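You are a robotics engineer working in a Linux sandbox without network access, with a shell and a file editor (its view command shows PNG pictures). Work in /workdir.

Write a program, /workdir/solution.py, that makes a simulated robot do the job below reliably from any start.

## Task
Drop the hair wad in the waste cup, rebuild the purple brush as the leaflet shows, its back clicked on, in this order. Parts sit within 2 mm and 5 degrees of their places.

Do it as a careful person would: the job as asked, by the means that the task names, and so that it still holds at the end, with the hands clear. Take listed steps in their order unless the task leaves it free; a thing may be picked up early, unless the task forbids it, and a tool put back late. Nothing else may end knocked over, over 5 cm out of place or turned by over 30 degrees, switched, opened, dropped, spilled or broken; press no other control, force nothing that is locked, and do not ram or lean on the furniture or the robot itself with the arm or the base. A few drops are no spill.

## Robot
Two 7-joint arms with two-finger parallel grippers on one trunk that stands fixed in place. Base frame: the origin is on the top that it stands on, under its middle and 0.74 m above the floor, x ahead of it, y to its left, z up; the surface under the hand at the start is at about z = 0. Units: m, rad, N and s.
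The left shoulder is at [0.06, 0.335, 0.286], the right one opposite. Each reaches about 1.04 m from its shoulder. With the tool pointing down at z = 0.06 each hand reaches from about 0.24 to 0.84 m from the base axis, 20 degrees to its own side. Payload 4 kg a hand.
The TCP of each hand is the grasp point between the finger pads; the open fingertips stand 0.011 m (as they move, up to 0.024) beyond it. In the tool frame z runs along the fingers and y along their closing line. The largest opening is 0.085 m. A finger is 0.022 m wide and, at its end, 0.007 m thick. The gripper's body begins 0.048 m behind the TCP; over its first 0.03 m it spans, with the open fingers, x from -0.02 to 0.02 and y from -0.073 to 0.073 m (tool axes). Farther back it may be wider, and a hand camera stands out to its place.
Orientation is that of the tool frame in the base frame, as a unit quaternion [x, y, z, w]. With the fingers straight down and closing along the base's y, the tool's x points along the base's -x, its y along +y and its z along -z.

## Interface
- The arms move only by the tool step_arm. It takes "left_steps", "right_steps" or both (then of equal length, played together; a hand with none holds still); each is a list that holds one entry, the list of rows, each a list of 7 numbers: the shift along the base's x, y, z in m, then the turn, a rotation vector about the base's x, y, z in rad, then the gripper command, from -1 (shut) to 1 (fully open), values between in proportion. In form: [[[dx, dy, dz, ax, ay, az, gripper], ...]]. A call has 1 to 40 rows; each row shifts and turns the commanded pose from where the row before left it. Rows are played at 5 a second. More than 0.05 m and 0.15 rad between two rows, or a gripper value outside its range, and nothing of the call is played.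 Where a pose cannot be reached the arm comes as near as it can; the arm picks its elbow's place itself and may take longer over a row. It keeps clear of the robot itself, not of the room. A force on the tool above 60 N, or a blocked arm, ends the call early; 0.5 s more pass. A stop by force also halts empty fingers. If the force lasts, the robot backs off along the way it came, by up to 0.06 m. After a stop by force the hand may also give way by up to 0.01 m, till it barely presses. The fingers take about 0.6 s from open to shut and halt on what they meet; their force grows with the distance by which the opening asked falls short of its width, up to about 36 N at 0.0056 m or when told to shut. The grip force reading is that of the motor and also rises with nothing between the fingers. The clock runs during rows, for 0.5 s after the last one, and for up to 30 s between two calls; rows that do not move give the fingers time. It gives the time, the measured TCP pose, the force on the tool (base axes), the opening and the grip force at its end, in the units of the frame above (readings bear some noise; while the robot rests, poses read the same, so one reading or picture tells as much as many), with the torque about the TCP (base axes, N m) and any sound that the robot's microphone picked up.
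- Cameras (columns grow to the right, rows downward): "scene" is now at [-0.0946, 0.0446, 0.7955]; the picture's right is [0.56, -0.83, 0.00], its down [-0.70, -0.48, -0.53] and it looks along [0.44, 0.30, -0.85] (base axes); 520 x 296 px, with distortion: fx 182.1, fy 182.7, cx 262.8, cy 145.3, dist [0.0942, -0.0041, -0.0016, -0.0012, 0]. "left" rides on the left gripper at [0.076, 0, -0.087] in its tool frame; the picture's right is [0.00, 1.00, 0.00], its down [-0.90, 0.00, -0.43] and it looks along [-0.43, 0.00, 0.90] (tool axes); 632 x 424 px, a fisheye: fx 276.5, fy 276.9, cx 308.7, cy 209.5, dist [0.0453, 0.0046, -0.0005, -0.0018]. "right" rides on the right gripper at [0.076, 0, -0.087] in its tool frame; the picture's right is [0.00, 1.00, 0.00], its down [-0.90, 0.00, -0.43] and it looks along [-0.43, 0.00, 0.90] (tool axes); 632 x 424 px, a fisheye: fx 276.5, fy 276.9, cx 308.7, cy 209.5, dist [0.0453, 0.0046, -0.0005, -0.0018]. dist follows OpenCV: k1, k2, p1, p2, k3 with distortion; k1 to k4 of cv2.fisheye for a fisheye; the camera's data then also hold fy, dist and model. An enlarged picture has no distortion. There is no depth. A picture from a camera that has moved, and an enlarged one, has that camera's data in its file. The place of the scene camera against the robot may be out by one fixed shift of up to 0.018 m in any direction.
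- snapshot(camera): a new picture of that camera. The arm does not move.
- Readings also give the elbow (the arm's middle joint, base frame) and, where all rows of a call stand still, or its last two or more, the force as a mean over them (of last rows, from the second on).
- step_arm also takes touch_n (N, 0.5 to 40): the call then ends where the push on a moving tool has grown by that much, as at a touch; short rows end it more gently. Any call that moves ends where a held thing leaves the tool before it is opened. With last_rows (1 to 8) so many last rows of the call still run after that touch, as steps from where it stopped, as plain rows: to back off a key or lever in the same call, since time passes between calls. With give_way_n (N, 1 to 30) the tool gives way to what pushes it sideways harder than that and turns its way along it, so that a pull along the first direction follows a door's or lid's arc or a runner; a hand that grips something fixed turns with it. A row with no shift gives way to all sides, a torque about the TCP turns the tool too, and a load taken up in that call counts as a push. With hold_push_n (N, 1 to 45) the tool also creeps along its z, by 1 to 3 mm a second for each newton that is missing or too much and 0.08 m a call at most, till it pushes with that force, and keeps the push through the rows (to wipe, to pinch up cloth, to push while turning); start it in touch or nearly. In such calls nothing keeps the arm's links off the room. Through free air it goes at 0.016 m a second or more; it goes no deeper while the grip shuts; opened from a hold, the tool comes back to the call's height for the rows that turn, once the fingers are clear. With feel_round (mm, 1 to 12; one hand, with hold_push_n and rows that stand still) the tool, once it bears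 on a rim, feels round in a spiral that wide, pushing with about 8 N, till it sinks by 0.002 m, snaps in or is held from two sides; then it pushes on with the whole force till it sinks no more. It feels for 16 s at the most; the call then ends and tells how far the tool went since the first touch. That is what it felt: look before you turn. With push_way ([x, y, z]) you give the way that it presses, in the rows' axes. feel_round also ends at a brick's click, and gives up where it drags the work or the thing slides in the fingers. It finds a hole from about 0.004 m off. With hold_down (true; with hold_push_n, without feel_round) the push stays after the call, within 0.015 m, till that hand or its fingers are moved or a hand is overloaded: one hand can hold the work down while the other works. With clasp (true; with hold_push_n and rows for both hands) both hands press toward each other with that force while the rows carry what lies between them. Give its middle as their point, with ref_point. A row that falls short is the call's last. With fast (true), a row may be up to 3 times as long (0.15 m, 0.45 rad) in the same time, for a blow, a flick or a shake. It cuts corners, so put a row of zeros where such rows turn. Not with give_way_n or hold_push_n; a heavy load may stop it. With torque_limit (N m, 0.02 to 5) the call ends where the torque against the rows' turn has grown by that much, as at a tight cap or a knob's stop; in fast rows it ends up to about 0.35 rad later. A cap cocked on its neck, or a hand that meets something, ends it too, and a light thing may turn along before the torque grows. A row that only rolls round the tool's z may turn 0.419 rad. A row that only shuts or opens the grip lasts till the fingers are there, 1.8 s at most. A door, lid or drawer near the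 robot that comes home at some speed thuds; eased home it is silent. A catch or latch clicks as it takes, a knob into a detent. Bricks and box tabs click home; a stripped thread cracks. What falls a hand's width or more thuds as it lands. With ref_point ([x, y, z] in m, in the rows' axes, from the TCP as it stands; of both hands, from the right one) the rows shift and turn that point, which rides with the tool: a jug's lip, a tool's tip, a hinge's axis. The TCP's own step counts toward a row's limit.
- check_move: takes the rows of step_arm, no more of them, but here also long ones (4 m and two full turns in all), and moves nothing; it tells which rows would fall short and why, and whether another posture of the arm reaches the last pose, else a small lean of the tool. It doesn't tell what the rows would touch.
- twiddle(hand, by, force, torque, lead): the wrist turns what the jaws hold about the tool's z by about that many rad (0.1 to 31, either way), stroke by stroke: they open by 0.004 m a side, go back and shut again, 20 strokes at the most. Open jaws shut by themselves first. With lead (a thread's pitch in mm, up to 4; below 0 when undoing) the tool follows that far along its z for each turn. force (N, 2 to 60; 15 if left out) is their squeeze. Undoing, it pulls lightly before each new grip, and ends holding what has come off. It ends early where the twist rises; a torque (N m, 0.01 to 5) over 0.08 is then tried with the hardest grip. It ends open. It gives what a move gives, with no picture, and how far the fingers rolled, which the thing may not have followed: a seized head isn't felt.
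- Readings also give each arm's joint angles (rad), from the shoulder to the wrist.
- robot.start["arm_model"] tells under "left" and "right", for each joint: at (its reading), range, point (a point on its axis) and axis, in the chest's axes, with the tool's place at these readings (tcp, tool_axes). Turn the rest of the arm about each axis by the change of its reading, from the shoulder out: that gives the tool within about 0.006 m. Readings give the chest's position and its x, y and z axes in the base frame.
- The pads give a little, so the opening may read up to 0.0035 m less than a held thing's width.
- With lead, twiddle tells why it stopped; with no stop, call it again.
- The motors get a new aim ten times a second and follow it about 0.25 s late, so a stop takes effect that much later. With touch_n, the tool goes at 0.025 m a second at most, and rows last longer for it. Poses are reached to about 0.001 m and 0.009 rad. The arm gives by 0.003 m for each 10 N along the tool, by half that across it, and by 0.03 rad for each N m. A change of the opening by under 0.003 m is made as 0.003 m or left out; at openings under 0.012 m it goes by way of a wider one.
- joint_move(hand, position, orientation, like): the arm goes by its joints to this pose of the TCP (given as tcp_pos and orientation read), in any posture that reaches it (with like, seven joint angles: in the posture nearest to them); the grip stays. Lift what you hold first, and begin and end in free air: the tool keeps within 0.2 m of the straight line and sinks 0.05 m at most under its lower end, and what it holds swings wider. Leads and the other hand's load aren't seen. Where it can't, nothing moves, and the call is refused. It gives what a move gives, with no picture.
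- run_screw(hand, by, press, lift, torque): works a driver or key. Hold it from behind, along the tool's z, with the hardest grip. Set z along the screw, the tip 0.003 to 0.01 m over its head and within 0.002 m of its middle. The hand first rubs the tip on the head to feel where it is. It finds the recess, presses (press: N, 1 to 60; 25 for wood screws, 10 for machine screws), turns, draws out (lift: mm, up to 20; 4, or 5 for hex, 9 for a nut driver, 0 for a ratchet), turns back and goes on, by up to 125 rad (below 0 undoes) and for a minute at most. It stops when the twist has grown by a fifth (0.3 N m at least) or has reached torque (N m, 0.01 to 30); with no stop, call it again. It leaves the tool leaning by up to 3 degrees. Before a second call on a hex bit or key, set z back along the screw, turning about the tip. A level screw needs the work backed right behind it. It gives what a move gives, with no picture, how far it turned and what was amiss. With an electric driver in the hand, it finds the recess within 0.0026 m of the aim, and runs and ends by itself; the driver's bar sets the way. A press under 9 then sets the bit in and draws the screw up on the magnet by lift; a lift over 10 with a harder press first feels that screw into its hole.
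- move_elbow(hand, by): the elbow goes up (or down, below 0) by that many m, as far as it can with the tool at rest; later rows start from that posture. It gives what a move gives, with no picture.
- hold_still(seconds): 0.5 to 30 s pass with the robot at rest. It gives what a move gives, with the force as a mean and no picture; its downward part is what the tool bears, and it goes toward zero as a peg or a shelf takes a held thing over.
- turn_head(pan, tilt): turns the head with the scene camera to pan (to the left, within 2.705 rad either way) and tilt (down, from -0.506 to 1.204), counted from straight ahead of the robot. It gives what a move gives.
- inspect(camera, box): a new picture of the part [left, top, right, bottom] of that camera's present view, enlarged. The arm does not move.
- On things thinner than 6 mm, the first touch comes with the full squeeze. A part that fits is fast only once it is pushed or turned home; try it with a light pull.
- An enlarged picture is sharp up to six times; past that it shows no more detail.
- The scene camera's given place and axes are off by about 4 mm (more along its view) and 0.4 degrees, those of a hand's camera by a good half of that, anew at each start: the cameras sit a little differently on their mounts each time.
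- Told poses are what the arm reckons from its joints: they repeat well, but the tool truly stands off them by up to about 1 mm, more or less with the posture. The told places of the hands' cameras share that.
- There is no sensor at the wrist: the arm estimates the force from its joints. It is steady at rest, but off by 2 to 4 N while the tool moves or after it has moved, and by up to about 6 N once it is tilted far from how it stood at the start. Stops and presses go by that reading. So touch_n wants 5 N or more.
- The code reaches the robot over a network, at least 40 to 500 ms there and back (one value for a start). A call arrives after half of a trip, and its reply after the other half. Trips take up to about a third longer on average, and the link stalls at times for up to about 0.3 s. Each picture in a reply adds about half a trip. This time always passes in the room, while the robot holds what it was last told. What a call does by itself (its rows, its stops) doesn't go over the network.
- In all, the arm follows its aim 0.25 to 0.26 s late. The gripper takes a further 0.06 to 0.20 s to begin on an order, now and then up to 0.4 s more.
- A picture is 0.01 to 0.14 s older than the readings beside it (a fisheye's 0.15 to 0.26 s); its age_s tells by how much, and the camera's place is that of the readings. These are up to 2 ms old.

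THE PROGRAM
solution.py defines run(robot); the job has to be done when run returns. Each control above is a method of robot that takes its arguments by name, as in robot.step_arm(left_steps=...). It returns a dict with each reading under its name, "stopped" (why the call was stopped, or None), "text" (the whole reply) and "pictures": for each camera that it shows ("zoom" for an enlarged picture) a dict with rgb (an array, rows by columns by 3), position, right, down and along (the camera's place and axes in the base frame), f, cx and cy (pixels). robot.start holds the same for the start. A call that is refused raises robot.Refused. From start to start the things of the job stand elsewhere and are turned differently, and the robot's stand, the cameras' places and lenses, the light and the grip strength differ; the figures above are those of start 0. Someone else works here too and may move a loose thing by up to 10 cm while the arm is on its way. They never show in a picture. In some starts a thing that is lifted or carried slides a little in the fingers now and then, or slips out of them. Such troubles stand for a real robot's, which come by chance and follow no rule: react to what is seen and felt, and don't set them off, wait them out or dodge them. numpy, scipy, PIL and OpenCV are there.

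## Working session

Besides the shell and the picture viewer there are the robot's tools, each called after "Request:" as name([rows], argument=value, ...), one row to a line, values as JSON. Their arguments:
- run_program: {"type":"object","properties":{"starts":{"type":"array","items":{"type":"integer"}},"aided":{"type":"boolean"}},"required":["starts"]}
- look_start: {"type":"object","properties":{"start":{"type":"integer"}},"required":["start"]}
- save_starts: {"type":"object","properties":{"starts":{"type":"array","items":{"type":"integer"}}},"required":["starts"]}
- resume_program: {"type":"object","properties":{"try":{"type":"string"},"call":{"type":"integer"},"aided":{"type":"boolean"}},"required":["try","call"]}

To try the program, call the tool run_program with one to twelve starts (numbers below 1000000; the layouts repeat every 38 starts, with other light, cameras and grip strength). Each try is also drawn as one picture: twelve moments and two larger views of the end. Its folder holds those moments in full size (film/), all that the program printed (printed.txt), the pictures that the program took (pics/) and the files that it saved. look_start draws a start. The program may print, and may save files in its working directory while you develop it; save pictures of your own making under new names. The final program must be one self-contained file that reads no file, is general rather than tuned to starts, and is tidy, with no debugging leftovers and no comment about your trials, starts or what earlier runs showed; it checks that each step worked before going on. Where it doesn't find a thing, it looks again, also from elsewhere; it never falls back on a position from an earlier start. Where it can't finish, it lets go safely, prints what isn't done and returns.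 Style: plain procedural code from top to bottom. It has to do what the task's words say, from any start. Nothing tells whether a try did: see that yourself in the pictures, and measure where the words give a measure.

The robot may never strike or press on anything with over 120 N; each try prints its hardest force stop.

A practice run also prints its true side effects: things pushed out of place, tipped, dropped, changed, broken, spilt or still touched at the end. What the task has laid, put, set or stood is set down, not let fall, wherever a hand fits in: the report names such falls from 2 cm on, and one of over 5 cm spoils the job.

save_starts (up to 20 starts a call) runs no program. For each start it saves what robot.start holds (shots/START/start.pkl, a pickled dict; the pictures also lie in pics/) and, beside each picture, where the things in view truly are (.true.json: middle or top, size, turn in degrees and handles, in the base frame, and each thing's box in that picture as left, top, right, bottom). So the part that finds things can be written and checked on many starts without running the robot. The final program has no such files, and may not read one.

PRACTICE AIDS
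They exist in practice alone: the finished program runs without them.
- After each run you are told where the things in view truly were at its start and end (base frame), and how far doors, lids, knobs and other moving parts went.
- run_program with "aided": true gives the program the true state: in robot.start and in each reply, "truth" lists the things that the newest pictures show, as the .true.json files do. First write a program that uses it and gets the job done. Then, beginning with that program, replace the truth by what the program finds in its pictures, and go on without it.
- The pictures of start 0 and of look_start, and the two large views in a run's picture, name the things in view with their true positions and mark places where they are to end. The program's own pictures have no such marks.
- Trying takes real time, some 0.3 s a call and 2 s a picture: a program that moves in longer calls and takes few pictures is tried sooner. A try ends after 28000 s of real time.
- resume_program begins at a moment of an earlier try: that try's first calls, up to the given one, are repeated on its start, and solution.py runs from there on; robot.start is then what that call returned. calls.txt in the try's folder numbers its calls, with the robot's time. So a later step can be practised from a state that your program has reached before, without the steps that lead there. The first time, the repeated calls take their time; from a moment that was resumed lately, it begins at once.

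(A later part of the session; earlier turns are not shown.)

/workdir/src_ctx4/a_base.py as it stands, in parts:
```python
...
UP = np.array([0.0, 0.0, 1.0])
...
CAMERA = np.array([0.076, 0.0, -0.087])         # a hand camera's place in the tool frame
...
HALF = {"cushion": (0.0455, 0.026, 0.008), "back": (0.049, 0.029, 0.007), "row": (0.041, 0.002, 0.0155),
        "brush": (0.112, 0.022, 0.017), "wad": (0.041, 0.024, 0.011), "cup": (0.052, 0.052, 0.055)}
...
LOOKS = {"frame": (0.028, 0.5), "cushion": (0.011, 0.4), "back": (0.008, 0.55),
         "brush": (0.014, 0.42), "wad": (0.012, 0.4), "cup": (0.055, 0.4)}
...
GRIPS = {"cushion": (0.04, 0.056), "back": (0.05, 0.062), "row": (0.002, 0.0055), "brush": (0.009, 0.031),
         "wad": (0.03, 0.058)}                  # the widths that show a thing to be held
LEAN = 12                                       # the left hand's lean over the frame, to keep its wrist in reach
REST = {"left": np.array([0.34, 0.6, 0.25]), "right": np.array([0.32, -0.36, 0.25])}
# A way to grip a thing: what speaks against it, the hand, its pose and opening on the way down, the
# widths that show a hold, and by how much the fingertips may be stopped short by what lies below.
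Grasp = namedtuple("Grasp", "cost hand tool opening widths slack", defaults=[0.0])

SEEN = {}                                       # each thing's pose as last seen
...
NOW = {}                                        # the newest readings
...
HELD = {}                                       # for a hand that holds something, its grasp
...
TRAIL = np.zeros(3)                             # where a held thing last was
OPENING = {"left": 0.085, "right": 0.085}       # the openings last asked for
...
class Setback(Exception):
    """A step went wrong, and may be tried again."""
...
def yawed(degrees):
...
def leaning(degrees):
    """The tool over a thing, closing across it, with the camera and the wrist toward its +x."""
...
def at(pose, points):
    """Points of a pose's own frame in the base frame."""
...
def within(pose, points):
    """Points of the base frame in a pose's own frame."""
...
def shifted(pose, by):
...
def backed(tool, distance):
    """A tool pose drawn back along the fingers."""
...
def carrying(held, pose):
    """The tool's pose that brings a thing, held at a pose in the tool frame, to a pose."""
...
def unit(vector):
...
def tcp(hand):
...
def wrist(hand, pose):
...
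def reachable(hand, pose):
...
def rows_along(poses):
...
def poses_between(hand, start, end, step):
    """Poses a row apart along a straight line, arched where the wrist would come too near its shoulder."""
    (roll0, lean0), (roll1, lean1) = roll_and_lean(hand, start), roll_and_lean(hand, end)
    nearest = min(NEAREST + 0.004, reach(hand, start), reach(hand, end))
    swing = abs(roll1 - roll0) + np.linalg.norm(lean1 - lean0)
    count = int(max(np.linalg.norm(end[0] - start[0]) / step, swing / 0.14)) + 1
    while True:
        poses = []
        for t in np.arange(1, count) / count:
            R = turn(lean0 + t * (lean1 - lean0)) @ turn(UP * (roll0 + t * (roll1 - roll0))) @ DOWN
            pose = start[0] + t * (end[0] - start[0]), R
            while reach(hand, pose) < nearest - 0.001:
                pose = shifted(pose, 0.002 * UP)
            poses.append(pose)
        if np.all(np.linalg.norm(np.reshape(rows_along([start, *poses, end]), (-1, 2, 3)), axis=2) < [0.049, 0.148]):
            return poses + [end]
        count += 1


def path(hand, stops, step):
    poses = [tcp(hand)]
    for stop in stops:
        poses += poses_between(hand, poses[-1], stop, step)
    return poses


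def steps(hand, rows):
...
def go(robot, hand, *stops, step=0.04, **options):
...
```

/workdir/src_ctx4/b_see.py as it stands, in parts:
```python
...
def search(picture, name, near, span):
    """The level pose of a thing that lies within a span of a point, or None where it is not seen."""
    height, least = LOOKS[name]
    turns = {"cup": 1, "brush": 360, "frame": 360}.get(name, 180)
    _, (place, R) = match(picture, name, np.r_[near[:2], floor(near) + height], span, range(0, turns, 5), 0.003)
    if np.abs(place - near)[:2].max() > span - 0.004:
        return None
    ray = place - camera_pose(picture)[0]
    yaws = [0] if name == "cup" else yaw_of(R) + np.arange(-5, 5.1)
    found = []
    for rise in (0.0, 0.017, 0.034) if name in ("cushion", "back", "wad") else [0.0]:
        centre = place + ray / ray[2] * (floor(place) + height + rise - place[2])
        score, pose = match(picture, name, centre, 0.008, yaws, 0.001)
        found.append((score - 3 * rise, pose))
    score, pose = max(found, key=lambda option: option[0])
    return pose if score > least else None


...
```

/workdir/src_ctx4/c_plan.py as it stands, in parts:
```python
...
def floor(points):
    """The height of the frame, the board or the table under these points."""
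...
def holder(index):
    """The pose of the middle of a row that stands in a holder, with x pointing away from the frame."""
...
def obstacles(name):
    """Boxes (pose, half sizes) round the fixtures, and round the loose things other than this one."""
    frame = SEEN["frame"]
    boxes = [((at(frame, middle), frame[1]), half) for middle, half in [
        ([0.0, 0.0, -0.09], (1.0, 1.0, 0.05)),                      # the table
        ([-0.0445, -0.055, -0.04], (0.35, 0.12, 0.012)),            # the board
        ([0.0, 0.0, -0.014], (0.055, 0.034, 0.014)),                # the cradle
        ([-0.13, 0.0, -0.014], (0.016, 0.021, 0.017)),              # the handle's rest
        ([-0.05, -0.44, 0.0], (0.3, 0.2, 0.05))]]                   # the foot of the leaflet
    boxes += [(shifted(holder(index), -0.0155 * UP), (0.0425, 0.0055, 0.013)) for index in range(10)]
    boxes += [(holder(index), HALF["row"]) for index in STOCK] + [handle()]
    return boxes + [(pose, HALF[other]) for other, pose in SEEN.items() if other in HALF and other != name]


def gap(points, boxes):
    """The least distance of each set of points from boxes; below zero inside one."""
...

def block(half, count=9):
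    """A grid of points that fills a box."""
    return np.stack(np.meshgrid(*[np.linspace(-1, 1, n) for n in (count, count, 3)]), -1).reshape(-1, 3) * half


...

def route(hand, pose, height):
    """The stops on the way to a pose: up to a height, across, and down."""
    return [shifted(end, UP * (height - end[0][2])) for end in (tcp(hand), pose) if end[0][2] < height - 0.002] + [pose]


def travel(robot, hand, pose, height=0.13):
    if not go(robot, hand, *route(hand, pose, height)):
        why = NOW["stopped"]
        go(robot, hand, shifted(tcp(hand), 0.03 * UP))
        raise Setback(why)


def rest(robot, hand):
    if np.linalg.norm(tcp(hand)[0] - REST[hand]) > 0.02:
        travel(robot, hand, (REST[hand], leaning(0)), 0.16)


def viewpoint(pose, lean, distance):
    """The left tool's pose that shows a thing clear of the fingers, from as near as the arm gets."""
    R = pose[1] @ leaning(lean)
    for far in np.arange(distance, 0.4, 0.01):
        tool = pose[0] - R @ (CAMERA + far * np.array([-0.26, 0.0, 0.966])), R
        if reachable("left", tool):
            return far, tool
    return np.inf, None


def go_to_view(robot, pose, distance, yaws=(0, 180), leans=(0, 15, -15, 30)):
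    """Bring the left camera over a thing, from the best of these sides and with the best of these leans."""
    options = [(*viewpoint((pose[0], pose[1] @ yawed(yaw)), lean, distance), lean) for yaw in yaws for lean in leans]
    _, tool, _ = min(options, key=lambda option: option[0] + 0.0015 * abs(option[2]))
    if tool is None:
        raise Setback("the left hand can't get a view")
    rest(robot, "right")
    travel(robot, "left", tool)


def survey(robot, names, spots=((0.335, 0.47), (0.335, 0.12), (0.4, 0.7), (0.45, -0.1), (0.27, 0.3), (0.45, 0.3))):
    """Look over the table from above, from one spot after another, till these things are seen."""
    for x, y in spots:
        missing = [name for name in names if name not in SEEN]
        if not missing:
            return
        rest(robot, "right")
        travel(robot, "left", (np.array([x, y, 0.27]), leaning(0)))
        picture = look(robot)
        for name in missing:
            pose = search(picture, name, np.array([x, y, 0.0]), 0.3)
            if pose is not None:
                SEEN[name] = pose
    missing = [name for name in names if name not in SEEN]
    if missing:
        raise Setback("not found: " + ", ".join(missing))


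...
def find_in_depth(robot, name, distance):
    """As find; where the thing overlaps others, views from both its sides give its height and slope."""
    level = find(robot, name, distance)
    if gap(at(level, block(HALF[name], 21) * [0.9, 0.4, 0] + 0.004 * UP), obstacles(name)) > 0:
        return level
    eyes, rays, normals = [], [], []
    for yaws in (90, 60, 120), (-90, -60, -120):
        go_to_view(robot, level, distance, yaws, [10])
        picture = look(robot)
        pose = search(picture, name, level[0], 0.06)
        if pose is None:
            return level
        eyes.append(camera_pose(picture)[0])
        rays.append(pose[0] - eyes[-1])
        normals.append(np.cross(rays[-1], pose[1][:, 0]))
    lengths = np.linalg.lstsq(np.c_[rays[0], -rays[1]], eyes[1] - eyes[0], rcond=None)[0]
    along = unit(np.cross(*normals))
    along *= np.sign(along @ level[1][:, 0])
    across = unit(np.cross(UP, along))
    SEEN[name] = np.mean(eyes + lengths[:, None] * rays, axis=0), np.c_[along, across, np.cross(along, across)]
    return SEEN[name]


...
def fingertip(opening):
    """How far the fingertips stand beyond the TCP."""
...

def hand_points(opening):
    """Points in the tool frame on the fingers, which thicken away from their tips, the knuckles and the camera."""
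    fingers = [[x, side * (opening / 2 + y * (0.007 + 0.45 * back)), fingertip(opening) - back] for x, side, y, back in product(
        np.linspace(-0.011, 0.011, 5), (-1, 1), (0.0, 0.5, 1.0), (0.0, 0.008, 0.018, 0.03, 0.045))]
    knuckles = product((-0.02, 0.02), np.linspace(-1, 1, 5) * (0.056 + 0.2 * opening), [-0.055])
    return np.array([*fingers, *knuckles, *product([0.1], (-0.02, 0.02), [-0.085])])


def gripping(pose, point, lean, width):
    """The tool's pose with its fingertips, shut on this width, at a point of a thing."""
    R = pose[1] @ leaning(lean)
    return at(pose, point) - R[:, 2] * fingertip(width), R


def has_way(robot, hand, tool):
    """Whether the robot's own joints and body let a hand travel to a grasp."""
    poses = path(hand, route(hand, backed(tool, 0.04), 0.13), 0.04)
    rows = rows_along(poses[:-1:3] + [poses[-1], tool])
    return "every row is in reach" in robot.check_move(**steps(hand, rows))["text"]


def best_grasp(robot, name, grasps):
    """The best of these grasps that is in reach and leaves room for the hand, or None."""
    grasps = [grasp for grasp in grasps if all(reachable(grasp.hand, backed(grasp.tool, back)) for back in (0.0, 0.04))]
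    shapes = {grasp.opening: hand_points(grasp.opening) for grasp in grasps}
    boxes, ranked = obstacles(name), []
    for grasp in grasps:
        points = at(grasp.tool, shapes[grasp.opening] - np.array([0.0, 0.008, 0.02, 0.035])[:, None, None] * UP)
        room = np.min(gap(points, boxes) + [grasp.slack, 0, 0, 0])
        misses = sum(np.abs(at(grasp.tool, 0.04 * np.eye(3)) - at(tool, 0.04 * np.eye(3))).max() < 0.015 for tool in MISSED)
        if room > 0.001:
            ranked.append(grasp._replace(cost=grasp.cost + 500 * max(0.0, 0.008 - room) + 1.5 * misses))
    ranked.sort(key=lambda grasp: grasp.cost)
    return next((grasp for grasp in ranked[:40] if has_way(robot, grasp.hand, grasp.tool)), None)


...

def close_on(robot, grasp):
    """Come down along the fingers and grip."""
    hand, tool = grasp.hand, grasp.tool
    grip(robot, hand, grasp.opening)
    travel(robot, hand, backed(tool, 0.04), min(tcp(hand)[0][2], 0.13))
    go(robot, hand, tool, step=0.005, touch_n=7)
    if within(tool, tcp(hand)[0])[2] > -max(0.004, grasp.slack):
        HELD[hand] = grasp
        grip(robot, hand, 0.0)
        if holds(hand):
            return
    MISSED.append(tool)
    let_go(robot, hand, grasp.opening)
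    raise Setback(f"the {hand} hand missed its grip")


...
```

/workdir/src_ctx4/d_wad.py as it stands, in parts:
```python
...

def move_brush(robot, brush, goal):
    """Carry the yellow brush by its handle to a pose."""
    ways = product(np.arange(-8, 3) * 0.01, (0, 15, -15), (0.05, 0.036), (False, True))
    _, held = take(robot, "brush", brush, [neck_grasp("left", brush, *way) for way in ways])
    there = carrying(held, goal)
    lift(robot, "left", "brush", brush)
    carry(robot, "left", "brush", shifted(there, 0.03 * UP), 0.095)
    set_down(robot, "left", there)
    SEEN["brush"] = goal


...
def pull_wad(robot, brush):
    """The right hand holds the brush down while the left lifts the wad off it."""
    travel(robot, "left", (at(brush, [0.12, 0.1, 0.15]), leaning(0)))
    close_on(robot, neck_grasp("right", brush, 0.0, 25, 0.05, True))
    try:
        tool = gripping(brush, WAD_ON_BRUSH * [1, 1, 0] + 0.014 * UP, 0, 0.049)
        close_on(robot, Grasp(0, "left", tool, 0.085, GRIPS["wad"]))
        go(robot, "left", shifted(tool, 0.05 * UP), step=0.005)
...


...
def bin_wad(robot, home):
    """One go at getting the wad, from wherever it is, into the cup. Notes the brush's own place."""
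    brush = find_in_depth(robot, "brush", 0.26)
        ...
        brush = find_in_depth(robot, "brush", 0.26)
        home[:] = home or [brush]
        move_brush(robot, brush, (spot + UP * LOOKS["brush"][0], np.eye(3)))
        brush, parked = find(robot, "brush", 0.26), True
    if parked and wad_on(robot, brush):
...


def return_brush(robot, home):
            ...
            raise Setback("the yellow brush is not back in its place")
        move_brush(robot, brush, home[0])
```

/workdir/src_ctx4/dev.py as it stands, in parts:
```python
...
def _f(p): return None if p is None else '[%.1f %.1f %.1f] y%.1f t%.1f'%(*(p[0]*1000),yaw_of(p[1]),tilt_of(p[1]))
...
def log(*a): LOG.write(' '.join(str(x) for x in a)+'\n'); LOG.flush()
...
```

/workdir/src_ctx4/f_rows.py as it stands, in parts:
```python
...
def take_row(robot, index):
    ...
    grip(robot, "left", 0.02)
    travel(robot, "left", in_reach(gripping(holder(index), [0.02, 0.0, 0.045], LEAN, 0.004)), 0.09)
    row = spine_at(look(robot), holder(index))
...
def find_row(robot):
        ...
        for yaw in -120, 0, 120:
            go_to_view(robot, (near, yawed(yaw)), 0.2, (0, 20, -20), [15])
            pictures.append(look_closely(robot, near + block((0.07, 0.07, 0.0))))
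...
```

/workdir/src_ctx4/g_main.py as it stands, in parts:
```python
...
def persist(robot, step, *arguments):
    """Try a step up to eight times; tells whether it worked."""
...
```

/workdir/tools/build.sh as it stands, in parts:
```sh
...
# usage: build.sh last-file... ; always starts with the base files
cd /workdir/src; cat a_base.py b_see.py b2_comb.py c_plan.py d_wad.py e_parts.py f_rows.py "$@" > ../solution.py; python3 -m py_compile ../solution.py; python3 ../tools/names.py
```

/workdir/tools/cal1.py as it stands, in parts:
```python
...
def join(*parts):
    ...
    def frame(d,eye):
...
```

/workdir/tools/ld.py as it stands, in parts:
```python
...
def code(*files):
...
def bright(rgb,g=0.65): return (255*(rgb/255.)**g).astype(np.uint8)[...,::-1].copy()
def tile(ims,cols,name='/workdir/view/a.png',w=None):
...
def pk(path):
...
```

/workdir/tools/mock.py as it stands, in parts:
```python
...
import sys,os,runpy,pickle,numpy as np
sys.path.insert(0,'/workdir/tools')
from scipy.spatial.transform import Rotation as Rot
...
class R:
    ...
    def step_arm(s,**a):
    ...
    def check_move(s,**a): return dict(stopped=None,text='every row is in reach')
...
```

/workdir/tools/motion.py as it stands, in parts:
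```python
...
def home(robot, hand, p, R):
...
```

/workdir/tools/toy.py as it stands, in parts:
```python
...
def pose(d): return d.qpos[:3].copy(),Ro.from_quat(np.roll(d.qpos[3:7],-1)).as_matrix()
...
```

```bash
cd /workdir && grep -H -E "search back|!!|check |SETBACK" runs/024_start{17,4,10,14,25,33}/log.txt | cut -c11-230; grep -H " stop " runs/024_start{17,4,10,14,25,33}/log.txt | awk '{print $1,$2,$7,$(NF-4),$(NF-3),$(NF-2),$(NF-1)}' | cut -c11-120
```

```text
tart17/log.txt:#7 t22 search back None s0.34 T[([183, 53, 14], 49.0, 8)]
tart17/log.txt:#10 t28 search back [178.0 53.7 8.0] y51.0 t0.0 s0.82 T[([183, 53, 14], 49.0, 8)]
tart17/log.txt:#95 t157 search back None s0.19 T[([183, 53, 14], 49.0, 8)]
tart17/log.txt:#103 t165 search back None s0.10 T[([183, 53, 14], 49.0, 8)]
tart17/log.txt:  #107 check right hand would fall short: row 6, 7 (row 6: the arm would meet the other arm; short by 0.006 m and 0.017 rad; another posture of the arm reaches the last pose)
tart17/log.txt:#122 t199 search back None s0.01 T[([183, 53, 14], 49.0, 8)]
tart17/log.txt:  #376 !! left hand out of reach, approached as far as the arm can: row 5 (row 5: the arm would meet the robot's body; short by 0.023 m and 0.035 rad)
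tart17/log.txt:#378 t501 search back None s0.06 T[([183, 53, 14], 49.0, 8)]
tart17/log.txt:#378 SETBACK in lying lost sight of the back
tart17/log.txt:#378 SETBACK in fit_back lost sight of the back
tart17/log.txt:#381 t505 search back None s0.34 T[([183, 53, 14], 49.0, 8)]
tart17/log.txt:#384 t508 search back [182.3 47.6 8.0] y39.0 t0.0 s0.61 T[([183, 53, 14], 49.0, 8)]
tart17/log.txt:#387 t512 search back [181.3 54.6 8.0] y49.0 t0.0 s0.68 T[([183, 53, 14], 49.0, 8)]
tart17/log.txt:#396 t519 search back [181.2 54.3 8.0] y50.0 t0.0 s0.69 T[([183, 53, 14], 49.0, 8)]
tart17/log.txt:#413 t551 search back [421.8 -30.4 8.0] y90.0 t0.0 s0.64 T[([422, -31, 7], 90.0, 0)]
tart4/log.txt:#7 t21 search back None s0.37 T[([153, 129, 15], 159.0, 8)]
tart4/log.txt:#10 t27 search back [146.9 129.3 8.0] y157.0 t0.0 s0.82 T[([153, 129, 15], 159.0, 8)]
tart4/log.txt:#95 t163 search back None s0.62 T[([153, 129, 15], 159.0, 8)]
tart4/log.txt:#103 t177 search back None s0.59 T[([153, 129, 15], 159.0, 8)]
tart4/log.txt:  #107 check right hand would fall short: row 6, 7, 8 (row 6: the arm would meet the other arm; short by 0.02 m and 0.017 rad; no clear posture reaches the last pose from here; it does with the tool turned 
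tart4/log.txt:  #108 check right hand would fall short: row 10, 11 (row 10: the arm would meet the robot's body; short by 0.04 m and 0.105 rad; no clear posture reaches the last pose from here; it does with the tool turn
tart4/log.txt:  #109 check right hand would fall short: row 6, 7, 8 (row 6: the arm would meet the robot's body; short by 0.024 m and 0.017 rad; no clear posture reaches the last pose from here; it does with the tool tur
tart4/log.txt:  #110 check right hand would fall short: row 6, 7, 8 (row 6: the arm would meet the robot's body; short by 0.024 m and 0.017 rad; no clear posture reaches the last pose from here; it does with the tool tur
tart4/log.txt:  #111 check right hand would fall short: row 6, 7, 8 (row 6: the arm would meet the other arm; short by 0.013 m and 0.017 rad; no clear posture reaches the last pose from here; it does with the tool turned
tart4/log.txt:  #112 check right hand would fall short: row 7, 8 (row 7: the arm would meet the other arm; short by 0.016 m and 0.0 rad; no clear posture reaches the last pose from here; it does with the tool turned by [
tart4/log.txt:  #113 check right hand would fall short: row 9, 10, 11 (row 9: the arm would meet the other arm; short by 0.023 m and 0.122 rad; no clear posture reaches the last pose from here; it does with the tool turn
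tart4/log.txt:  #114 check right hand would fall short: row 10, 11 (row 10: the arm would meet the other arm; short by 0.028 m and 0.07 rad; no clear posture reaches the last pose from here; it does with the tool turned 
tart4/log.txt:  #115 check right hand would fall short: row 10, 11 (row 10: the arm would meet the robot's body; short by 0.055 m and 0.122 rad; no clear posture reaches the last pose from here; it does with the tool tur
tart4/log.txt:  #116 check right hand would fall short: row 10, 11, 12 (row 10: the arm would meet the robot's body; short by 0.023 m and 0.122 rad; no clear posture reaches the last pose from here; it does with the tool
tart4/log.txt:  #117 check right hand would fall short: row 6, 7, 8 (row 6: the arm would meet the other arm; short by 0.02 m and 0.017 rad; no clear posture reaches the last pose from here; it does with the tool turned 
tart4/log.txt:  #118 check right hand would fall short: row 10, 11 (row 10: the arm would meet the robot's body; short by 0.04 m and 0.105 rad; no clear posture reaches the last pose from here; it does with the tool turn
tart4/log.txt:  #119 check right hand would fall short: row 6, 7, 8 (row 6: the arm would meet the robot's body; short by 0.023 m and 0.035 rad; no clear posture reaches the last pose from here; it does with the tool tur
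tart4/log.txt:  #120 check right hand would fall short: row 6, 7, 8 (row 6: the arm would meet the robot's body; short by 0.024 m and 0.017 rad; no clear posture reaches the last pose from here; it does with the tool tur
tart4/log.txt:  #121 check right hand would fall short: row 6, 7, 8 (row 6: the arm would meet the robot's body; short by 0.024 m and 0.017 rad; no clear posture reaches the last pose from here; it does with the tool tur
tart4/log.txt:  #122 check right hand would fall short: row 6, 7, 8 (row 6: the arm would meet the robot's body; short by 0.024 m and 0.017 rad; no clear posture reaches the last pose from here; it does with the tool tur
tart4/log.txt:  #123 check right hand would fall short: row 6, 7, 8 (row 6: the arm would meet the other arm; short by 0.012 m and 0.017 rad; no clear posture reaches the last pose from here; it does with the tool turned
tart4/log.txt:  #124 check right hand would fall short: row 6, 7, 8 (row 6: the arm would meet the other arm; short by 0.007 m and 0.0 rad; no clear posture reaches the last pose from here; it does with the tool turned b
tart4/log.txt:  #125 check right hand would fall short: row 8 (row 8: the arm would meet the other arm; short by 0.02 m and 0.0 rad; no clear posture reaches the last pose from here; it does with the tool turned by [0.22
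tart4/log.txt:#140 t214 search back None s0.06 T[([153, 129, 15], 159.0, 8)]
tart4/log.txt:#376 t501 search back [152.8 128.8 25.0] y159.0 t0.0 s0.72 T[([153, 129, 15], 159.0, 8)]
tart4/log.txt:#384 t516 search back [153.5 128.5 25.0] y159.0 t0.0 s0.73 T[([153, 129, 15], 159.0, 8)]
tart4/log.txt:#402 t554 search back [426.8 -29.3 8.0] y90.0 t0.0 s0.64 T[([426, -29, 7], 90.0, 0)]
tart10/log.txt:#7 t23 search back None s0.34 T[([255, 100, 19], 140.0, 0)]
tart10/log.txt:#10 t29 search back [257.0 100.0 20.0] y140.0 t0.0 s0.80 T[([255, 100, 19], 140.0, 0)]
tart10/log.txt:#95 t171 search back [252.2 101.2 20.0] y139.0 t0.0 s0.49 T[([255, 100, 19], 140.0, 0)]
tart10/log.txt:#103 t181 search back [249.9 116.4 37.0] y140.0 t0.0 s0.67 T[([255, 100, 19], 140.0, 0)]
tart10/log.txt:  #109 !! right hand out of reach, approached as far as the arm can: row 16 (row 16: the arm would meet the other arm; short by 0.006 m and 0.017 rad)
tart10/log.txt:#121 t219 search back None s0.04 T[([255, 100, 19], 140.0, 0)]
tart10/log.txt:#365 t524 search back [254.9 100.4 20.0] y140.0 t0.0 s0.69 T[([255, 100, 19], 140.0, 0)]
tart14/log.txt:#7 t22 search back None s0.35 T[([191, 114, 19], -172.0, 0)]
tart14/log.txt:#10 t28 search back [190.0 114.0 20.0] y8.0 t0.0 s0.81 T[([191, 114, 19], -172.0, 0)]
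tart14/log.txt:#95 t160 search back None s0.63 T[([191, 114, 19], -172.0, 0)]
tart14/log.txt:#103 t174 search back None s0.47 T[([191, 114, 19], -172.0, 0)]
tart14/log.txt:#121 t211 search back None s0.02 T[([191, 114, 19], -172.0, 0)]
tart14/log.txt:  #352 !! left hand out of reach, approached as far as the arm can: row 7 (row 7: the arm would meet the robot's body; short by 0.025 m and 0.105 rad)
tart14/log.txt:#354 t496 search back [191.4 130.7 37.0] y7.0 t0.0 s0.82 T[([191, 114, 19], -172.0, 0)]
tart25/log.txt:#7 t22 search back None s0.36 T[([202, 126, 19], -175.0, 0)]
tart25/log.txt:#10 t26 search back [197.0 125.0 20.0] y4.0 t0.0 s0.84 T[([202, 126, 19], -175.0, 0)]
tart25/log.txt:#96 t181 search back [202.0 124.6 20.0] y4.0 t0.0 s0.68 T[([202, 126, 19], -175.0, 0)]
tart25/log.txt:#104 t196 search back [201.7 124.9 20.0] y4.0 t0.0 s0.67 T[([202, 126, 19], -175.0, 0)]
tart25/log.txt:#122 t234 search back None s0.04 T[([202, 126, 19], -175.0, 0)]
tart25/log.txt:#125 t237 search back None s0.03 T[([202, 126, 19], -175.0, 0)]
tart25/log.txt:#356 t551 search back [201.7 125.9 20.0] y5.0 t0.0 s0.62 T[([202, 126, 19], -175.0, 0)]
tart33/log.txt:#7 t21 search back None s0.35 T[([172, 117, 16], -52.0, 11)]
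tart33/log.txt:#10 t26 search back [175.0 117.0 20.0] y126.0 t0.0 s0.76 T[([172, 117, 16], -52.0, 11)]
tart33/log.txt:#95 t158 search back [178.0 120.3 25.0] y125.0 t0.0 s0.70 T[([172, 117, 16], -52.0, 11)]
tart33/log.txt:#103 t170 search back [172.8 119.2 25.0] y125.0 t0.0 s0.77 T[([172, 117, 16], -52.0, 11)]
tart33/log.txt:#121 t207 search back None s0.04 T[([172, 117, 16], -52.0, 11)]
tart33/log.txt:#355 t500 search back [174.4 115.6 25.0] y128.0 t0.0 s0.76 T[([172, 117, 16], -52.0, 11)]
tart33/log.txt:#364 t509 search back [174.1 114.9 25.0] y129.0 t0.0 s0.75 T[([172, 117, 16], -52.0, 11)]
tart33/log.txt:#382 t544 search back [403.2 -30.8 8.0] y90.0 t0.0 s0.65 T[([404, -30, 7], -91.0, 0)]
tart17/log.txt: #42 10 [0.371, -0.0309, 0.0289] 0.0264
tart17/log.txt: #87 9 [0.2891, 0.6146, 0.0414] 0.0196
tart17/log.txt: #116 8 [0.3394, 0.6001, 0.2498] 0.0503
tart17/log.txt: #137 6 [0.245, 0.4743, 0.0644] 0.0445
tart17/log.txt: #280 6 [0.2531, 0.4738, 0.0917] 0.0036
tart17/log.txt: #304 6 [0.2558, 0.4727, 0.0922] 0.0036
tart17/log.txt: #307 6 [0.2558, 0.4722, 0.0915] 0.0036
tart17/log.txt: #330 6 [0.2604, 0.4726, 0.0913] 0.0036
tart17/log.txt: #332 6 [0.2604, 0.4725, 0.0909] 0.0036
tart17/log.txt: #358 5 [0.2647, 0.4725, 0.091] 0.0036
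tart17/log.txt: #363 6 [0.2648, 0.4724, 0.0912] 0.0036
tart17/log.txt: #408 9 [0.4237, -0.0316, 0.0268] 0.058
tart17/log.txt: #429 6 [0.2447, 0.475, 0.0666] 0.058
tart17/log.txt: #434 28 [0.2446, 0.4644, 0.0791] 0.0
tart4/log.txt: #42 9 [0.3741, -0.0291, 0.0288] 0.0265
tart4/log.txt: #87 9 [0.2894, 0.6148, 0.0416] 0.0195
tart4/log.txt: #134 9 [0.339, 0.5983, 0.2502] 0.0505
tart4/log.txt: #154 6 [0.2446, 0.4747, 0.0647] 0.0445
tart4/log.txt: #302 4 [0.2527, 0.475, 0.0928] 0.0035
tart4/log.txt: #396 9 [0.3397, 0.5991, 0.2507] 0.012
tart4/log.txt: #416 6 [0.2454, 0.4747, 0.0668] 0.058
tart4/log.txt: #421 28 [0.2458, 0.4648, 0.0792] 0.0
tart10/log.txt: #42 9 [0.4232, -0.0292, 0.0288] 0.0264
tart10/log.txt: #87 10 [0.3396, 0.6167, 0.0414] 0.0196
tart10/log.txt: #115 9 [0.3392, 0.6007, 0.2497] 0.0504
tart10/log.txt: #381 6 [0.2954, 0.475, 0.0665] 0.058
tart10/log.txt: #386 29 [0.2967, 0.4652, 0.0792] 0.0
tart14/log.txt: #42 10 [0.374, -0.0287, 0.0282] 0.0264
tart14/log.txt: #87 9 [0.2897, 0.6158, 0.0415] 0.0196
tart14/log.txt: #115 9 [0.3401, 0.6002, 0.2505] 0.0504
tart14/log.txt: #139 6 [0.2447, 0.4747, 0.0646] 0.0444
tart14/log.txt: #369 6 [0.2452, 0.4739, 0.0675] 0.058
tart14/log.txt: #374 28 [0.2444, 0.4645, 0.079] 0.0
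tart25/log.txt: #42 9 [0.4147, -0.0295, 0.0288] 0.0195
tart25/log.txt: #87 10 [0.3742, 0.5737, 0.0406] 0.0195
tart25/log.txt: #116 9 [0.34, 0.6002, 0.2495] 0.0504
tart25/log.txt: #143 6 [0.2447, 0.4739, 0.0644] 0.0447
tart25/log.txt: #371 6 [0.2449, 0.4742, 0.0655] 0.058
tart25/log.txt: #376 28 [0.2455, 0.4646, 0.0792] 0.0
tart33/log.txt: #42 9 [0.3643, -0.0295, 0.0288] 0.0279
tart33/log.txt: #87 8 [0.2902, 0.6154, 0.0414] 0.0196
tart33/log.txt: #115 9 [0.3413, 0.6006, 0.2509] 0.0504
tart33/log.txt: #139 6 [0.2462, 0.4746, 0.0649] 0.0449
tart33/log.txt: #376 8 [0.3392, 0.5997, 0.2504] 0.0121
tart33/log.txt: #398 6 [0.2457, 0.4744, 0.0671] 0.0581
tart33/log.txt: #403 28 [0.247, 0.4643, 0.0791] 0.0
```

```bash
cd /workdir && python3 - <<'EOF'
import sys; sys.path.insert(0,'tools')
from ld import *
ps=[pk(f) for f in ('runs/024_start17/p378.pkl','runs/024_start17/p387.pkl','runs/024_start14/p354.pkl','runs/024_start4/p376.pkl')]
for p in ps: print(np.round(p['tool'][0],3),np.round(p['tool'][1][:,2],2),np.round(p['tool'][1][:,0],2),p['position'],p['seen'].get('back',[0])[0])
tile([bright(p['rgb']) for p in ps],2)
EOF
grep -E "best_grasp|close_on right" runs/024_start4/log.txt | cut -c1-200;  grep -A6 "^#354" runs/024_start14/log.txt | cut -c1-200
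```

```text
[0.171 0.346 0.202] [-0.01 -0.16 -0.99] [ 0.18  0.97 -0.16] [0.185  0.434  0.2761] [0.1779846  0.05365047 0.008     ]
[0.158 0.029 0.084] [-0.  0. -1.] [ 0.78  0.62 -0.  ] [0.2167 0.0759 0.1718] [0.18227654 0.04755827 0.008     ]
[0.168 0.307 0.21 ] [-0.   -0.12 -0.99] [ 0.58  0.81 -0.1 ] [0.2115 0.3797 0.2889] [0.19  0.114 0.02 ]
[0.176 0.115 0.085] [ 0. -0. -1.] [-0.92  0.39 -0.  ] [0.1072 0.1451 0.1728] [0.14693176 0.12931905 0.008     ]
#34 t60 best_grasp brush of 132: ('left', np.float64(1.6), '[249.0 615.0 40.9] y-0.0 t180.0', 0.05)
#54 t94 close_on right [404.3 -28.9 29.6] y-179.8 t155.2 w0.0195 cost 2.7
#79 t137 best_grasp brush of 132: ('left', np.float64(0.0), '[414.8 -29.3 28.9] y-0.0 t180.0', 0.05)
#97 t164 best_grasp cushion of 2: None
#126 t183 best_grasp cushion of 392: ('right', np.float64(1.2), '[178.9 261.6 45.9] y24.6 t168.1', 0.068)
#130 t194 close_on right [178.2 260.7 46.7] y24.6 t168.1 w0.0447 cost 1.2
#143 t215 best_grasp cushion of 2: ('left', 0.6, '[428.9 -28.2 31.8] y89.6 t167.7', 0.068)
#378 t502 best_grasp back of 2: None
#388 t524 best_grasp back of 392: ('right', np.float64(0.0), '[150.4 128.7 33.4] y158.9 t170.1', 0.07400000000000001)
#392 t534 close_on right [150.4 127.1 34.2] y158.9 t170.0 w0.058 cost 0.0
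#405 t555 best_grasp back of 2: ('left', 0.6, '[426.7 -24.4 25.5] y89.9 t167.1', 0.07400000000000001)
#354 t496 search back [191.4 130.7 37.0] y7.0 t0.0 s0.82 T[([191, 114, 19], -172.0, 0)]
#356 t497 fit back [190.9 113.5 17.7] y7.7 t0.4 share 0.87 guess [191.4 130.7 37.0] y7.0 t0.0 T[([191, 114, 19], -172.0, 0)]
#356 t497 fit back [190.9 113.2 17.4] y7.7 t0.3 share 0.96 guess [190.9 113.5 17.7] y7.7 t0.4 T[([191, 114, 19], -172.0, 0)]
#356 t497 lying [190.9 113.2 19.2] y7.7 t0.3
#357 t497 best_grasp back of 2: ('left', np.float64(0.6), '[194.9 113.6 37.1] y7.8 t167.9', 0.07400000000000001)
#361 t505 close_on left [195.3 114.5 38.3] y7.9 t168.0 w0.058 cost 0.6
   moved #365 purple brush back [0.191, 0.114, 0.019] [0.156, 0.47, 0.088] -90.0 0
```

View /workdir/view/a.png

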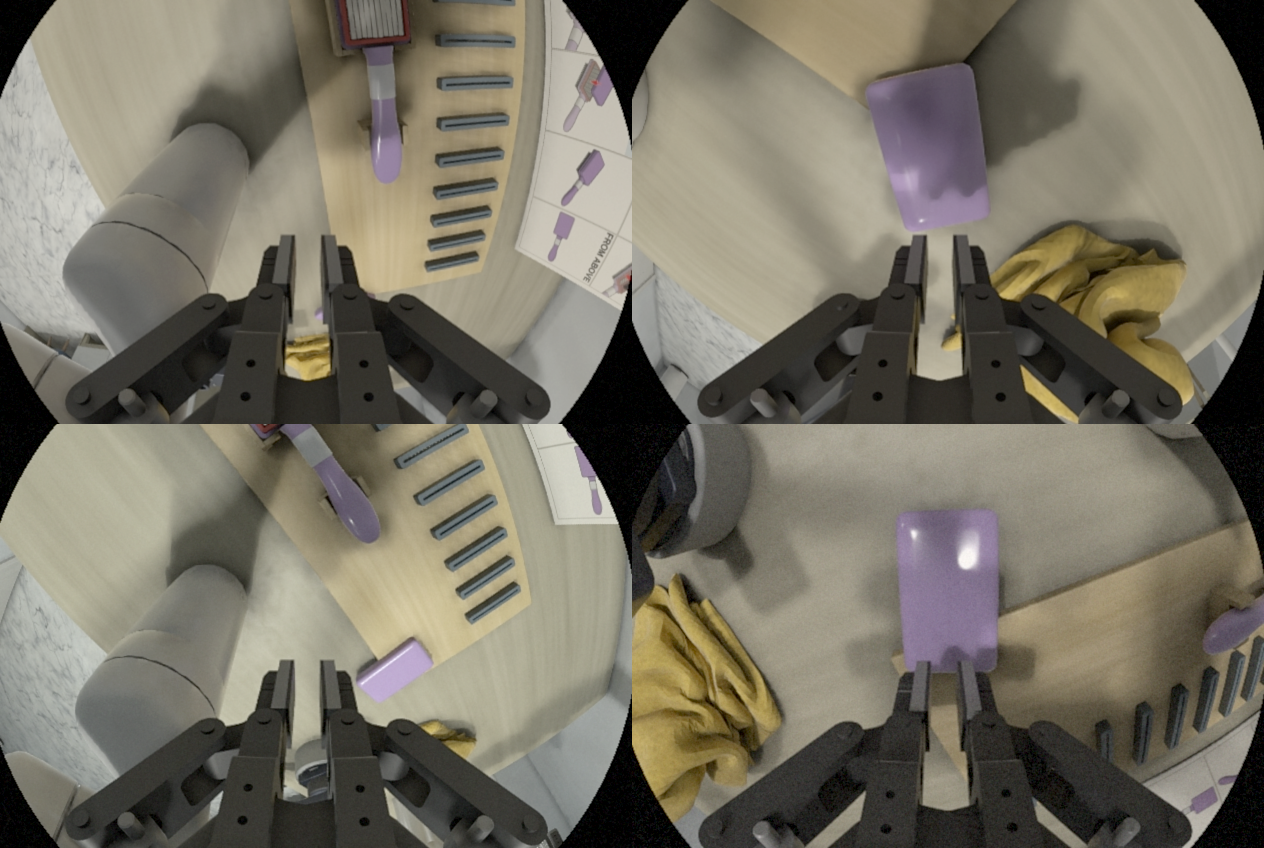

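```bash
cd /workdir && cat > /tmp/ed.py <<'EOF'
def sub(f,a,b):
    s=open('/workdir/src/'+f).read(); assert s.count(a)==1,(f,a,s.count(a)); open('/workdir/src/'+f,'w').write(s.replace(a,b))
def cut(f,a,b,new):
    s=open('/workdir/src/'+f).read(); assert s.count(a)==1,(f,a,s.count(a)); i=s.index(a); j=s.index(b,i+1) if b else len(s); open('/workdir/src/'+f,'w').write(s[:i]+new+s[j:])
EOF
cp /tmp/ed.py tools/ed.py
cat > /tmp/p3.py <<'EOF'
import sys; sys.path.insert(0,'/workdir/tools')
from ed import *
sub('a_base.py','''# widths that show a hold, and by how much the fingertips may be stopped short by what lies below.
Grasp = namedtuple("Grasp", "cost hand tool opening widths slack", defaults=[0.0])''','''# widths that show a hold, by how much the fingertips may be stopped short by what lies below, and
# the thing's middle in the tool frame.
Grasp = namedtuple("Grasp", "cost hand tool opening widths slack load", defaults=[0.0, np.zeros(3)])''')
sub('a_base.py','arched where','bowed out where')
sub('a_base.py','pose = shifted(pose, 0.002 * UP)','pose = shifted(pose, 0.002 * unit(wrist(hand, pose) * [1, 1, 0]))')
sub('b_see.py','''    for rise in (0.0, 0.017, 0.034) if name in ("cushion", "back", "wad") else [0.0]:
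''','''    for rise in 0.0, 0.017, 0.034:
''')
sub('b_see.py','''        found.append((score - 3 * rise, pose))
''','''        found.append((score - 3 * rise, pose))
        if not overlaps(name, pose):
            break
''')
sub('c_plan.py','''        ([-0.13, 0.0, -0.014], (0.016, 0.021, 0.017)),              # the handle's rest
        ([-0.05, -0.44, 0.0], (0.3, 0.2, 0.05))]]                   # the foot of the leaflet
''','''        ([-0.13, 0.0, -0.014], (0.016, 0.021, 0.017))]]             # the handle's rest
''')
sub('c_plan.py','''def block(half, count=9):''','''def leaflet_gap(points):
    """The least distance of points from the space behind the board where the leaflet's tent stands."""
    x, y, z = np.moveaxis(within(SEEN["frame"], points), -1, 0)
    return np.max([y + 0.205 + 0.364 * z, z - 0.235, -0.375 - x], axis=0).min()


def overlaps(name, pose):
    """Whether a thing at this pose would run into others, and so must lie on top of them."""
    if name not in HALF or "frame" not in SEEN:
        return False
    return gap(at(pose, block(HALF[name], 21) * [0.9, 0.4, 0] + 0.004 * UP), obstacles(name)) < 0


def block(half, count=9):''')
cut('c_plan.py','def route(hand','def rest(','''def route(hand, pose, height):
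    """The stops on the way to a pose: up to a height, across, and down. A way that passes the
    board's end takes the hand, or its load, over the middle of that end, well clear of the leaflet."""
    stops = [shifted(end, UP * max(0.0, height - end[0][2])) for end in (tcp(hand), pose)]
    if "frame" in SEEN:
        gate, load = at(SEEN["frame"], [-0.43, -0.055, 0.0]), HELD[hand].load if hand in HELD else np.zeros(3)
        if (stops[0][0][1] - gate[1]) * (stops[1][0][1] - gate[1]) < 0:
            passing = min(poses_between(hand, *stops, 0.01), key=lambda stop: abs(stop[0][1] - gate[1]))
            stops.insert(1, shifted(passing, [min(0.0, gate[0] - at(passing, load)[0]), 0.0, 0.0]))
    return stops + [pose]


def has_way(robot, hand, *stops):
    """Whether the robot's own joints and body let a hand go by these stops."""
    poses = path(hand, stops, 0.04)
    rows = rows_along(poses[:-1:len(poses) // 39 + 1] + poses[-1:])
    return "every row is in reach" in robot.check_move(**steps(hand, rows))["text"]


def travel(robot, hand, pose, height=0.13):
    if not go(robot, hand, *route(hand, pose, height)):
        why = NOW["stopped"]
        go(robot, hand, shifted(tcp(hand), 0.03 * UP))
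        raise Setback(why)
    if np.linalg.norm(tcp(hand)[0] - pose[0]) > 0.01:
        raise Setback(f"the {hand} hand fell short")


''')
sub('a_base.py','''    for stop in stops:
        poses += poses_between(hand, poses[-1], stop, step)
''','''    for stop in stops:
        if stop is stops[-1] or np.abs(rows_along([poses[-1], stop])).max() > 0.002:
            poses += poses_between(hand, poses[-1], stop, step)
''')
cut('c_plan.py','def viewpoint(','def survey(','''def viewpoint(pose, lean, distance):
    """The left tool's pose that shows a thing clear of the fingers, from as near as arm and leaflet allow."""
    R, shape = pose[1] @ leaning(lean), hand_points(OPENING["left"])
    for far in np.arange(distance, 0.4, 0.01):
        tool = pose[0] - R @ (CAMERA + far * np.array([-0.26, 0.0, 0.966])), R
        if reachable("left", tool) and leaflet_gap(at(tool, shape)) > 0:
            return far, tool
    return np.inf, None


def go_to_view(robot, pose, distance, yaws=(0, 180), leans=(0, 15, -15, 30)):
    """Bring the left camera over a thing, from the best of these sides and with the best of these leans."""
    rest(robot, "right")
    options = [(*viewpoint((pose[0], pose[1] @ yawed(yaw)), lean, distance), lean) for yaw in yaws for lean in leans]
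    for _, tool, _ in sorted(options, key=lambda option: option[0] + 0.0015 * abs(option[2] - leans[0])):
        if tool is not None and has_way(robot, "left", *route("left", tool, 0.13)):
            return travel(robot, "left", tool)
    raise Setback("the left hand can't get a view")


''')
sub('c_plan.py','''    if gap(at(level, block(HALF[name], 21) * [0.9, 0.4, 0] + 0.004 * UP), obstacles(name)) > 0:
        return level
''','''    if not overlaps(name, (np.r_[level[0][:2], floor(level[0]) + LOOKS[name][0]], level[1])):
        return level
''')
sub('c_plan.py','go_to_view(robot, level, distance, yaws, [10])','go_to_view(robot, level, distance, yaws, (10, -5))')
cut('c_plan.py','def hand_points(','def gripping(','''def hand_points(opening):
    """Points in the tool frame on the fingers, which thicken away from their tips, and on knuckles, camera and wrist."""
    fingers = [[x, side * (opening / 2 + y * (0.007 + 0.45 * back)), fingertip(opening) - back] for x, side, y, back in product(
        np.linspace(-0.011, 0.011, 5), (-1, 1), (0.0, 0.5, 1.0), (0.0, 0.008, 0.018, 0.03, 0.045))]
    knuckles = product((-0.02, 0.02), np.linspace(-1, 1, 5) * (0.056 + 0.2 * opening), [-0.055])
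    return np.array([*fingers, *knuckles, *product([0.1], (-0.02, 0.02), [-0.085]),
                     *product((-0.04, 0.04), (-0.04, 0.04), (-0.1, -0.2))])


''')
cut('c_plan.py','def has_way(robot, hand, tool)','def best_grasp','')
sub('c_plan.py','''            ranked.append(grasp._replace(cost=grasp.cost + 500 * max(0.0, 0.008 - room) + 1.5 * misses))
    ranked.sort(key=lambda grasp: grasp.cost)
    return next((grasp for grasp in ranked[:40] if has_way(robot, grasp.hand, grasp.tool)), None)
''','''            crowding = 500 * max(0.0, 0.008 - room) + 200 * max(0.0, -leaflet_gap(points))
            ranked.append(grasp._replace(cost=grasp.cost + crowding + 1.5 * misses))
    for _ in range(min(len(ranked), 40)):
        best = min(ranked, key=lambda grasp: grasp.cost)
        if has_way(robot, best.hand, *route(best.hand, backed(best.tool, 0.04), 0.13), best.tool):
            return best
        ranked = [grasp._replace(cost=grasp.cost + np.allclose(grasp.tool[1], best.tool[1]))
                  for grasp in ranked if grasp is not best]
    return None
''')
sub('c_plan.py','''    close_on(robot, grasp)
    return grasp.hand''','''    close_on(robot, grasp._replace(load=within(grasp.tool, pose[0])))
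    return grasp.hand''')
sub('c_plan.py','travel(robot, hand, backed(tool, 0.04), min(tcp(hand)[0][2], 0.13))','''nearby = np.linalg.norm((tool[0] - tcp(hand)[0])[:2]) < 0.025 and np.allclose(tool[1], tcp(hand)[1], atol=0.3)
    travel(robot, hand, backed(tool, 0.04), 0.0 if nearby else 0.13)''')
sub('d_wad.py','''def move_brush(robot, brush, goal):
    """Carry the yellow brush by its handle to a pose."""''','''def move_brush(robot, brush, goal, home):
    """Carry the yellow brush by its handle to a pose. Notes where it was first taken from as its home."""''')
sub('d_wad.py','''    there = carrying(held, goal)
''','''    home[:] = home or [brush]
    there = carrying(held, goal)
''')
sub('d_wad.py','''        home[:] = home or [brush]
        move_brush(robot, brush, (spot + UP * LOOKS["brush"][0], np.eye(3)))''','''        move_brush(robot, brush, (spot + UP * LOOKS["brush"][0], np.eye(3)), home)''')
sub('d_wad.py','move_brush(robot, brush, home[0])','move_brush(robot, brush, home[0], home)')
sub('d_wad.py',"into the cup. Notes the brush's own place.","into the cup.")
sub('d_wad.py','[0.12, 0.1, 0.15]','[0.12, 0.02, 0.15]')
sub('f_rows.py','gripping(holder(index), [0.02, 0.0, 0.045], LEAN, 0.004)','gripping(holder(index), [0.005, 0.0, 0.045], LEAN, 0.004)')
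sub('f_rows.py','0.2, (0, 20, -20), [15])','0.2, (0, 20, -20), (15, 0, -15))')
EOF
python3 /tmp/p3.py && tools/build.sh g_main.py dev.py
```

```text
(no output)
```

```bash
cd /workdir && cat > src/xdrop.py <<'EOF'

# ======== dev: injected drops
PLAN={}; COUNT={}
_carry=carry
def carry(robot,hand,name,pose,height):
    far=np.linalg.norm((pose[0]-tcp(hand)[0])[:2])>0.08
    COUNT[name]=COUNT.get(name,0)+far
    t=PLAN.get((name,COUNT[name])) if far else None
    if t is None: return _carry(robot,hand,name,pose,height)
    inject(robot,hand,name,rows_along(path(hand,route(hand,pose,height),0.04)),t)
def inject(robot,hand,name,rows,t):
    SEEN.pop(name,None)
    n=int(t*len(rows)); rows=(rows+[np.zeros(6)]*3)[:n+3]; w=min(1.0,2*(NOW[hand+'_gripper_width']+0.025)/0.085-1)
    NOW.update(robot.step_arm(**{hand+'_steps':[[[float(v) for v in r]+[-1.0 if i<n else w] for i,r in enumerate(rows[-40:])]]}))
    TRAIL[:]=tcp(hand)[0]
    log('#%d t0 INJECT'%SPY.n,name,round(t,2),_f(tcp(hand)))
    raise Setback('injected drop')
_travel=travel
def travel(robot,hand,pose,height=0.13):
    if hand in HELD and HELD[hand].widths==GRIPS['wad'] and np.linalg.norm((pose[0]-tcp(hand)[0])[:2])>0.15:
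        COUNT['w']=COUNT.get('w',0)+1
        if ('w',COUNT['w']) in PLAN: inject(robot,hand,'wad',rows_along(path(hand,route(hand,pose,height),0.04)),PLAN['w',COUNT['w']])
    return _travel(robot,hand,pose,height)
def seed(robot): return np.random.default_rng(int(robot.start['pictures']['left']['rgb'].sum()))
EOF
cat > src/xa.py <<'EOF'
def run(robot):
    NOW.update(robot.start); home=[]; r=seed(robot)
    PLAN['w',1]=r.uniform(0.1,0.95)
    k=r.integers(1,3); PLAN['brush',k]=r.uniform(0.05,0.9)
    log(PLAN)
    ok=persist(robot,get_ready) and persist(robot,bin_wad,home) and persist(robot,return_brush,home)
    persist(robot,clear_hands); print('ok',ok)
EOF
cat > src/xb.py <<'EOF'
def run(robot):
    NOW.update(robot.start); cover=np.zeros(10); r=seed(robot)
    PLAN['cushion',1]=r.uniform(0.1,0.95)
    PLAN['back',1]=r.uniform(0.1,0.95)
    log(PLAN)
    ok=persist(robot,get_ready) and persist(robot,fit_cushion)
    for index in range(3):
        if not ok: break
        PLAN['row',COUNT.get('row',0)+1]=r.uniform(0.2,1.0)
        ok=persist(robot,fit_row,index,cover)
    ok2='cushion' in SEEN and persist(robot,fit_back)
    persist(robot,clear_hands); print('ok',ok,ok2)
EOF
tools/build.sh g_main.py xdrop.py xa.py dev.py; python3 tools/mock.py | tail -2
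# offline exercise of planners with a plausible scene
cat > tools/t13.py <<'EOF'
import sys; sys.path.insert(0,'/workdir/tools')
from ld import *
g=code('a_base.py','b_see.py','b2_comb.py','c_plan.py','d_wad.py','e_parts.py','f_rows.py'); globals().update(g)
from scipy.spatial.transform import Rotation as Rot
SEEN.update(frame=(np.array([.245,.47,.04]),yawed(90)))
def setp(h,p): NOW[h+'_tcp_pos']=p[0]; NOW[h+'_orientation']=Rot.from_matrix(p[1]).as_quat(); NOW[h+'_gripper_width']=0.02
def show(h,a,b,height):
    setp(h,a); P=path(h,route(h,b,height),0.04); print(len(P),' '.join('%.0f,%.0f,%.0f'%tuple(p[0]*100) for p in P), 'leaflet %.3f'%min(leaflet_gap(at(p,hand_points(0.03))) for p in P))
HELD['left']=Grasp(0,'left',None,0,0,0,np.array([0.05,0,0.01]))
show('left',(np.array([.25,.615,.07]),leaning(0)),(np.array([.374,-.03,.06]),leaning(0)),0.095)
show('left',(np.array([.374,-.03,.06]),leaning(0)),(np.array([.25,.615,.07]),leaning(0)),0.095)
HELD.clear()
show('left',(np.array([.175,.45,.11]),yawed(90)@leaning(12)),(np.array([.16,.03,.085]),yawed(50)@leaning(0)),0.13)
show('left',(np.array([.5,-.03,.11]),leaning(0)),(np.array([.31,.72,.19]),leaning(0)),0.13)
show('right',(REST['right'],leaning(0)),(np.array([.22,.23,.085]),yawed(66)@leaning(0)),0.13)
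for i in (0,4,9): print(leaflet_gap(at(gripping(holder(i), [0.005, 0.0, 0.045], LEAN, 0.004),hand_points(0.02))),leaflet_gap(at(gripping(holder(i), [0.0, 0.0, 0.01], LEAN, 0.004),hand_points(0.02))))
EOF
python3 tools/t13.py
```

```text
get_ready: the views of the frame don't agree
ok False
22 25,62,7 25,62,10 25,58,10 25,54,10 25,50,10 25,46,10 26,43,10 28,39,10 29,35,10 29,30,10 28,26,10 26,23,10 25,19,10 25,15,10 25,12,10 25,8,10 25,4,10 28,2,10 31,0,10 34,-1,10 37,-3,10 37,-3,6 leaflet 0.083
22 37,-3,6 37,-3,10 34,-1,10 31,0,10 28,2,10 25,4,10 25,8,10 25,12,10 25,15,10 25,19,10 26,23,10 28,26,10 29,30,10 29,35,10 28,39,10 26,43,10 25,46,10 25,50,10 25,54,10 25,58,10 25,62,10 25,62,7 leaflet 0.083
22 18,45,11 18,45,13 18,44,13 20,43,13 21,42,13 23,39,13 25,36,13 26,32,13 26,27,13 25,23,13 24,19,13 21,17,13 19,15,13 18,14,13 16,14,13 16,11,13 16,9,13 16,6,13 16,4,13 16,3,13 16,3,11 16,3,8 leaflet 0.173
27 50,-3,11 50,-3,13 47,-2,13 43,-1,13 40,0,13 37,1,13 33,3,13 30,4,14 30,8,14 30,11,14 30,15,14 30,19,15 30,23,15 30,26,15 30,30,16 30,34,16 30,38,16 31,42,17 31,45,17 31,49,17 31,53,17 31,57,18 31,61,18 31,64,18 31,68,19 31,72,19 31,72,19 leaflet 0.050
19 32,-36,25 31,-32,24 31,-29,24 30,-25,23 30,-21,22 29,-18,21 28,-14,21 28,-11,20 27,-7,19 26,-3,18 26,0,18 25,4,17 25,8,16 24,12,15 23,15,15 23,19,14 22,23,13 22,23,11 22,23,8 leaflet 0.170
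0.015569803706427576 0.007829803706427586
0.015569803706427549 0.007829803706427559
0.015569803706427549 0.007829803706427559
```

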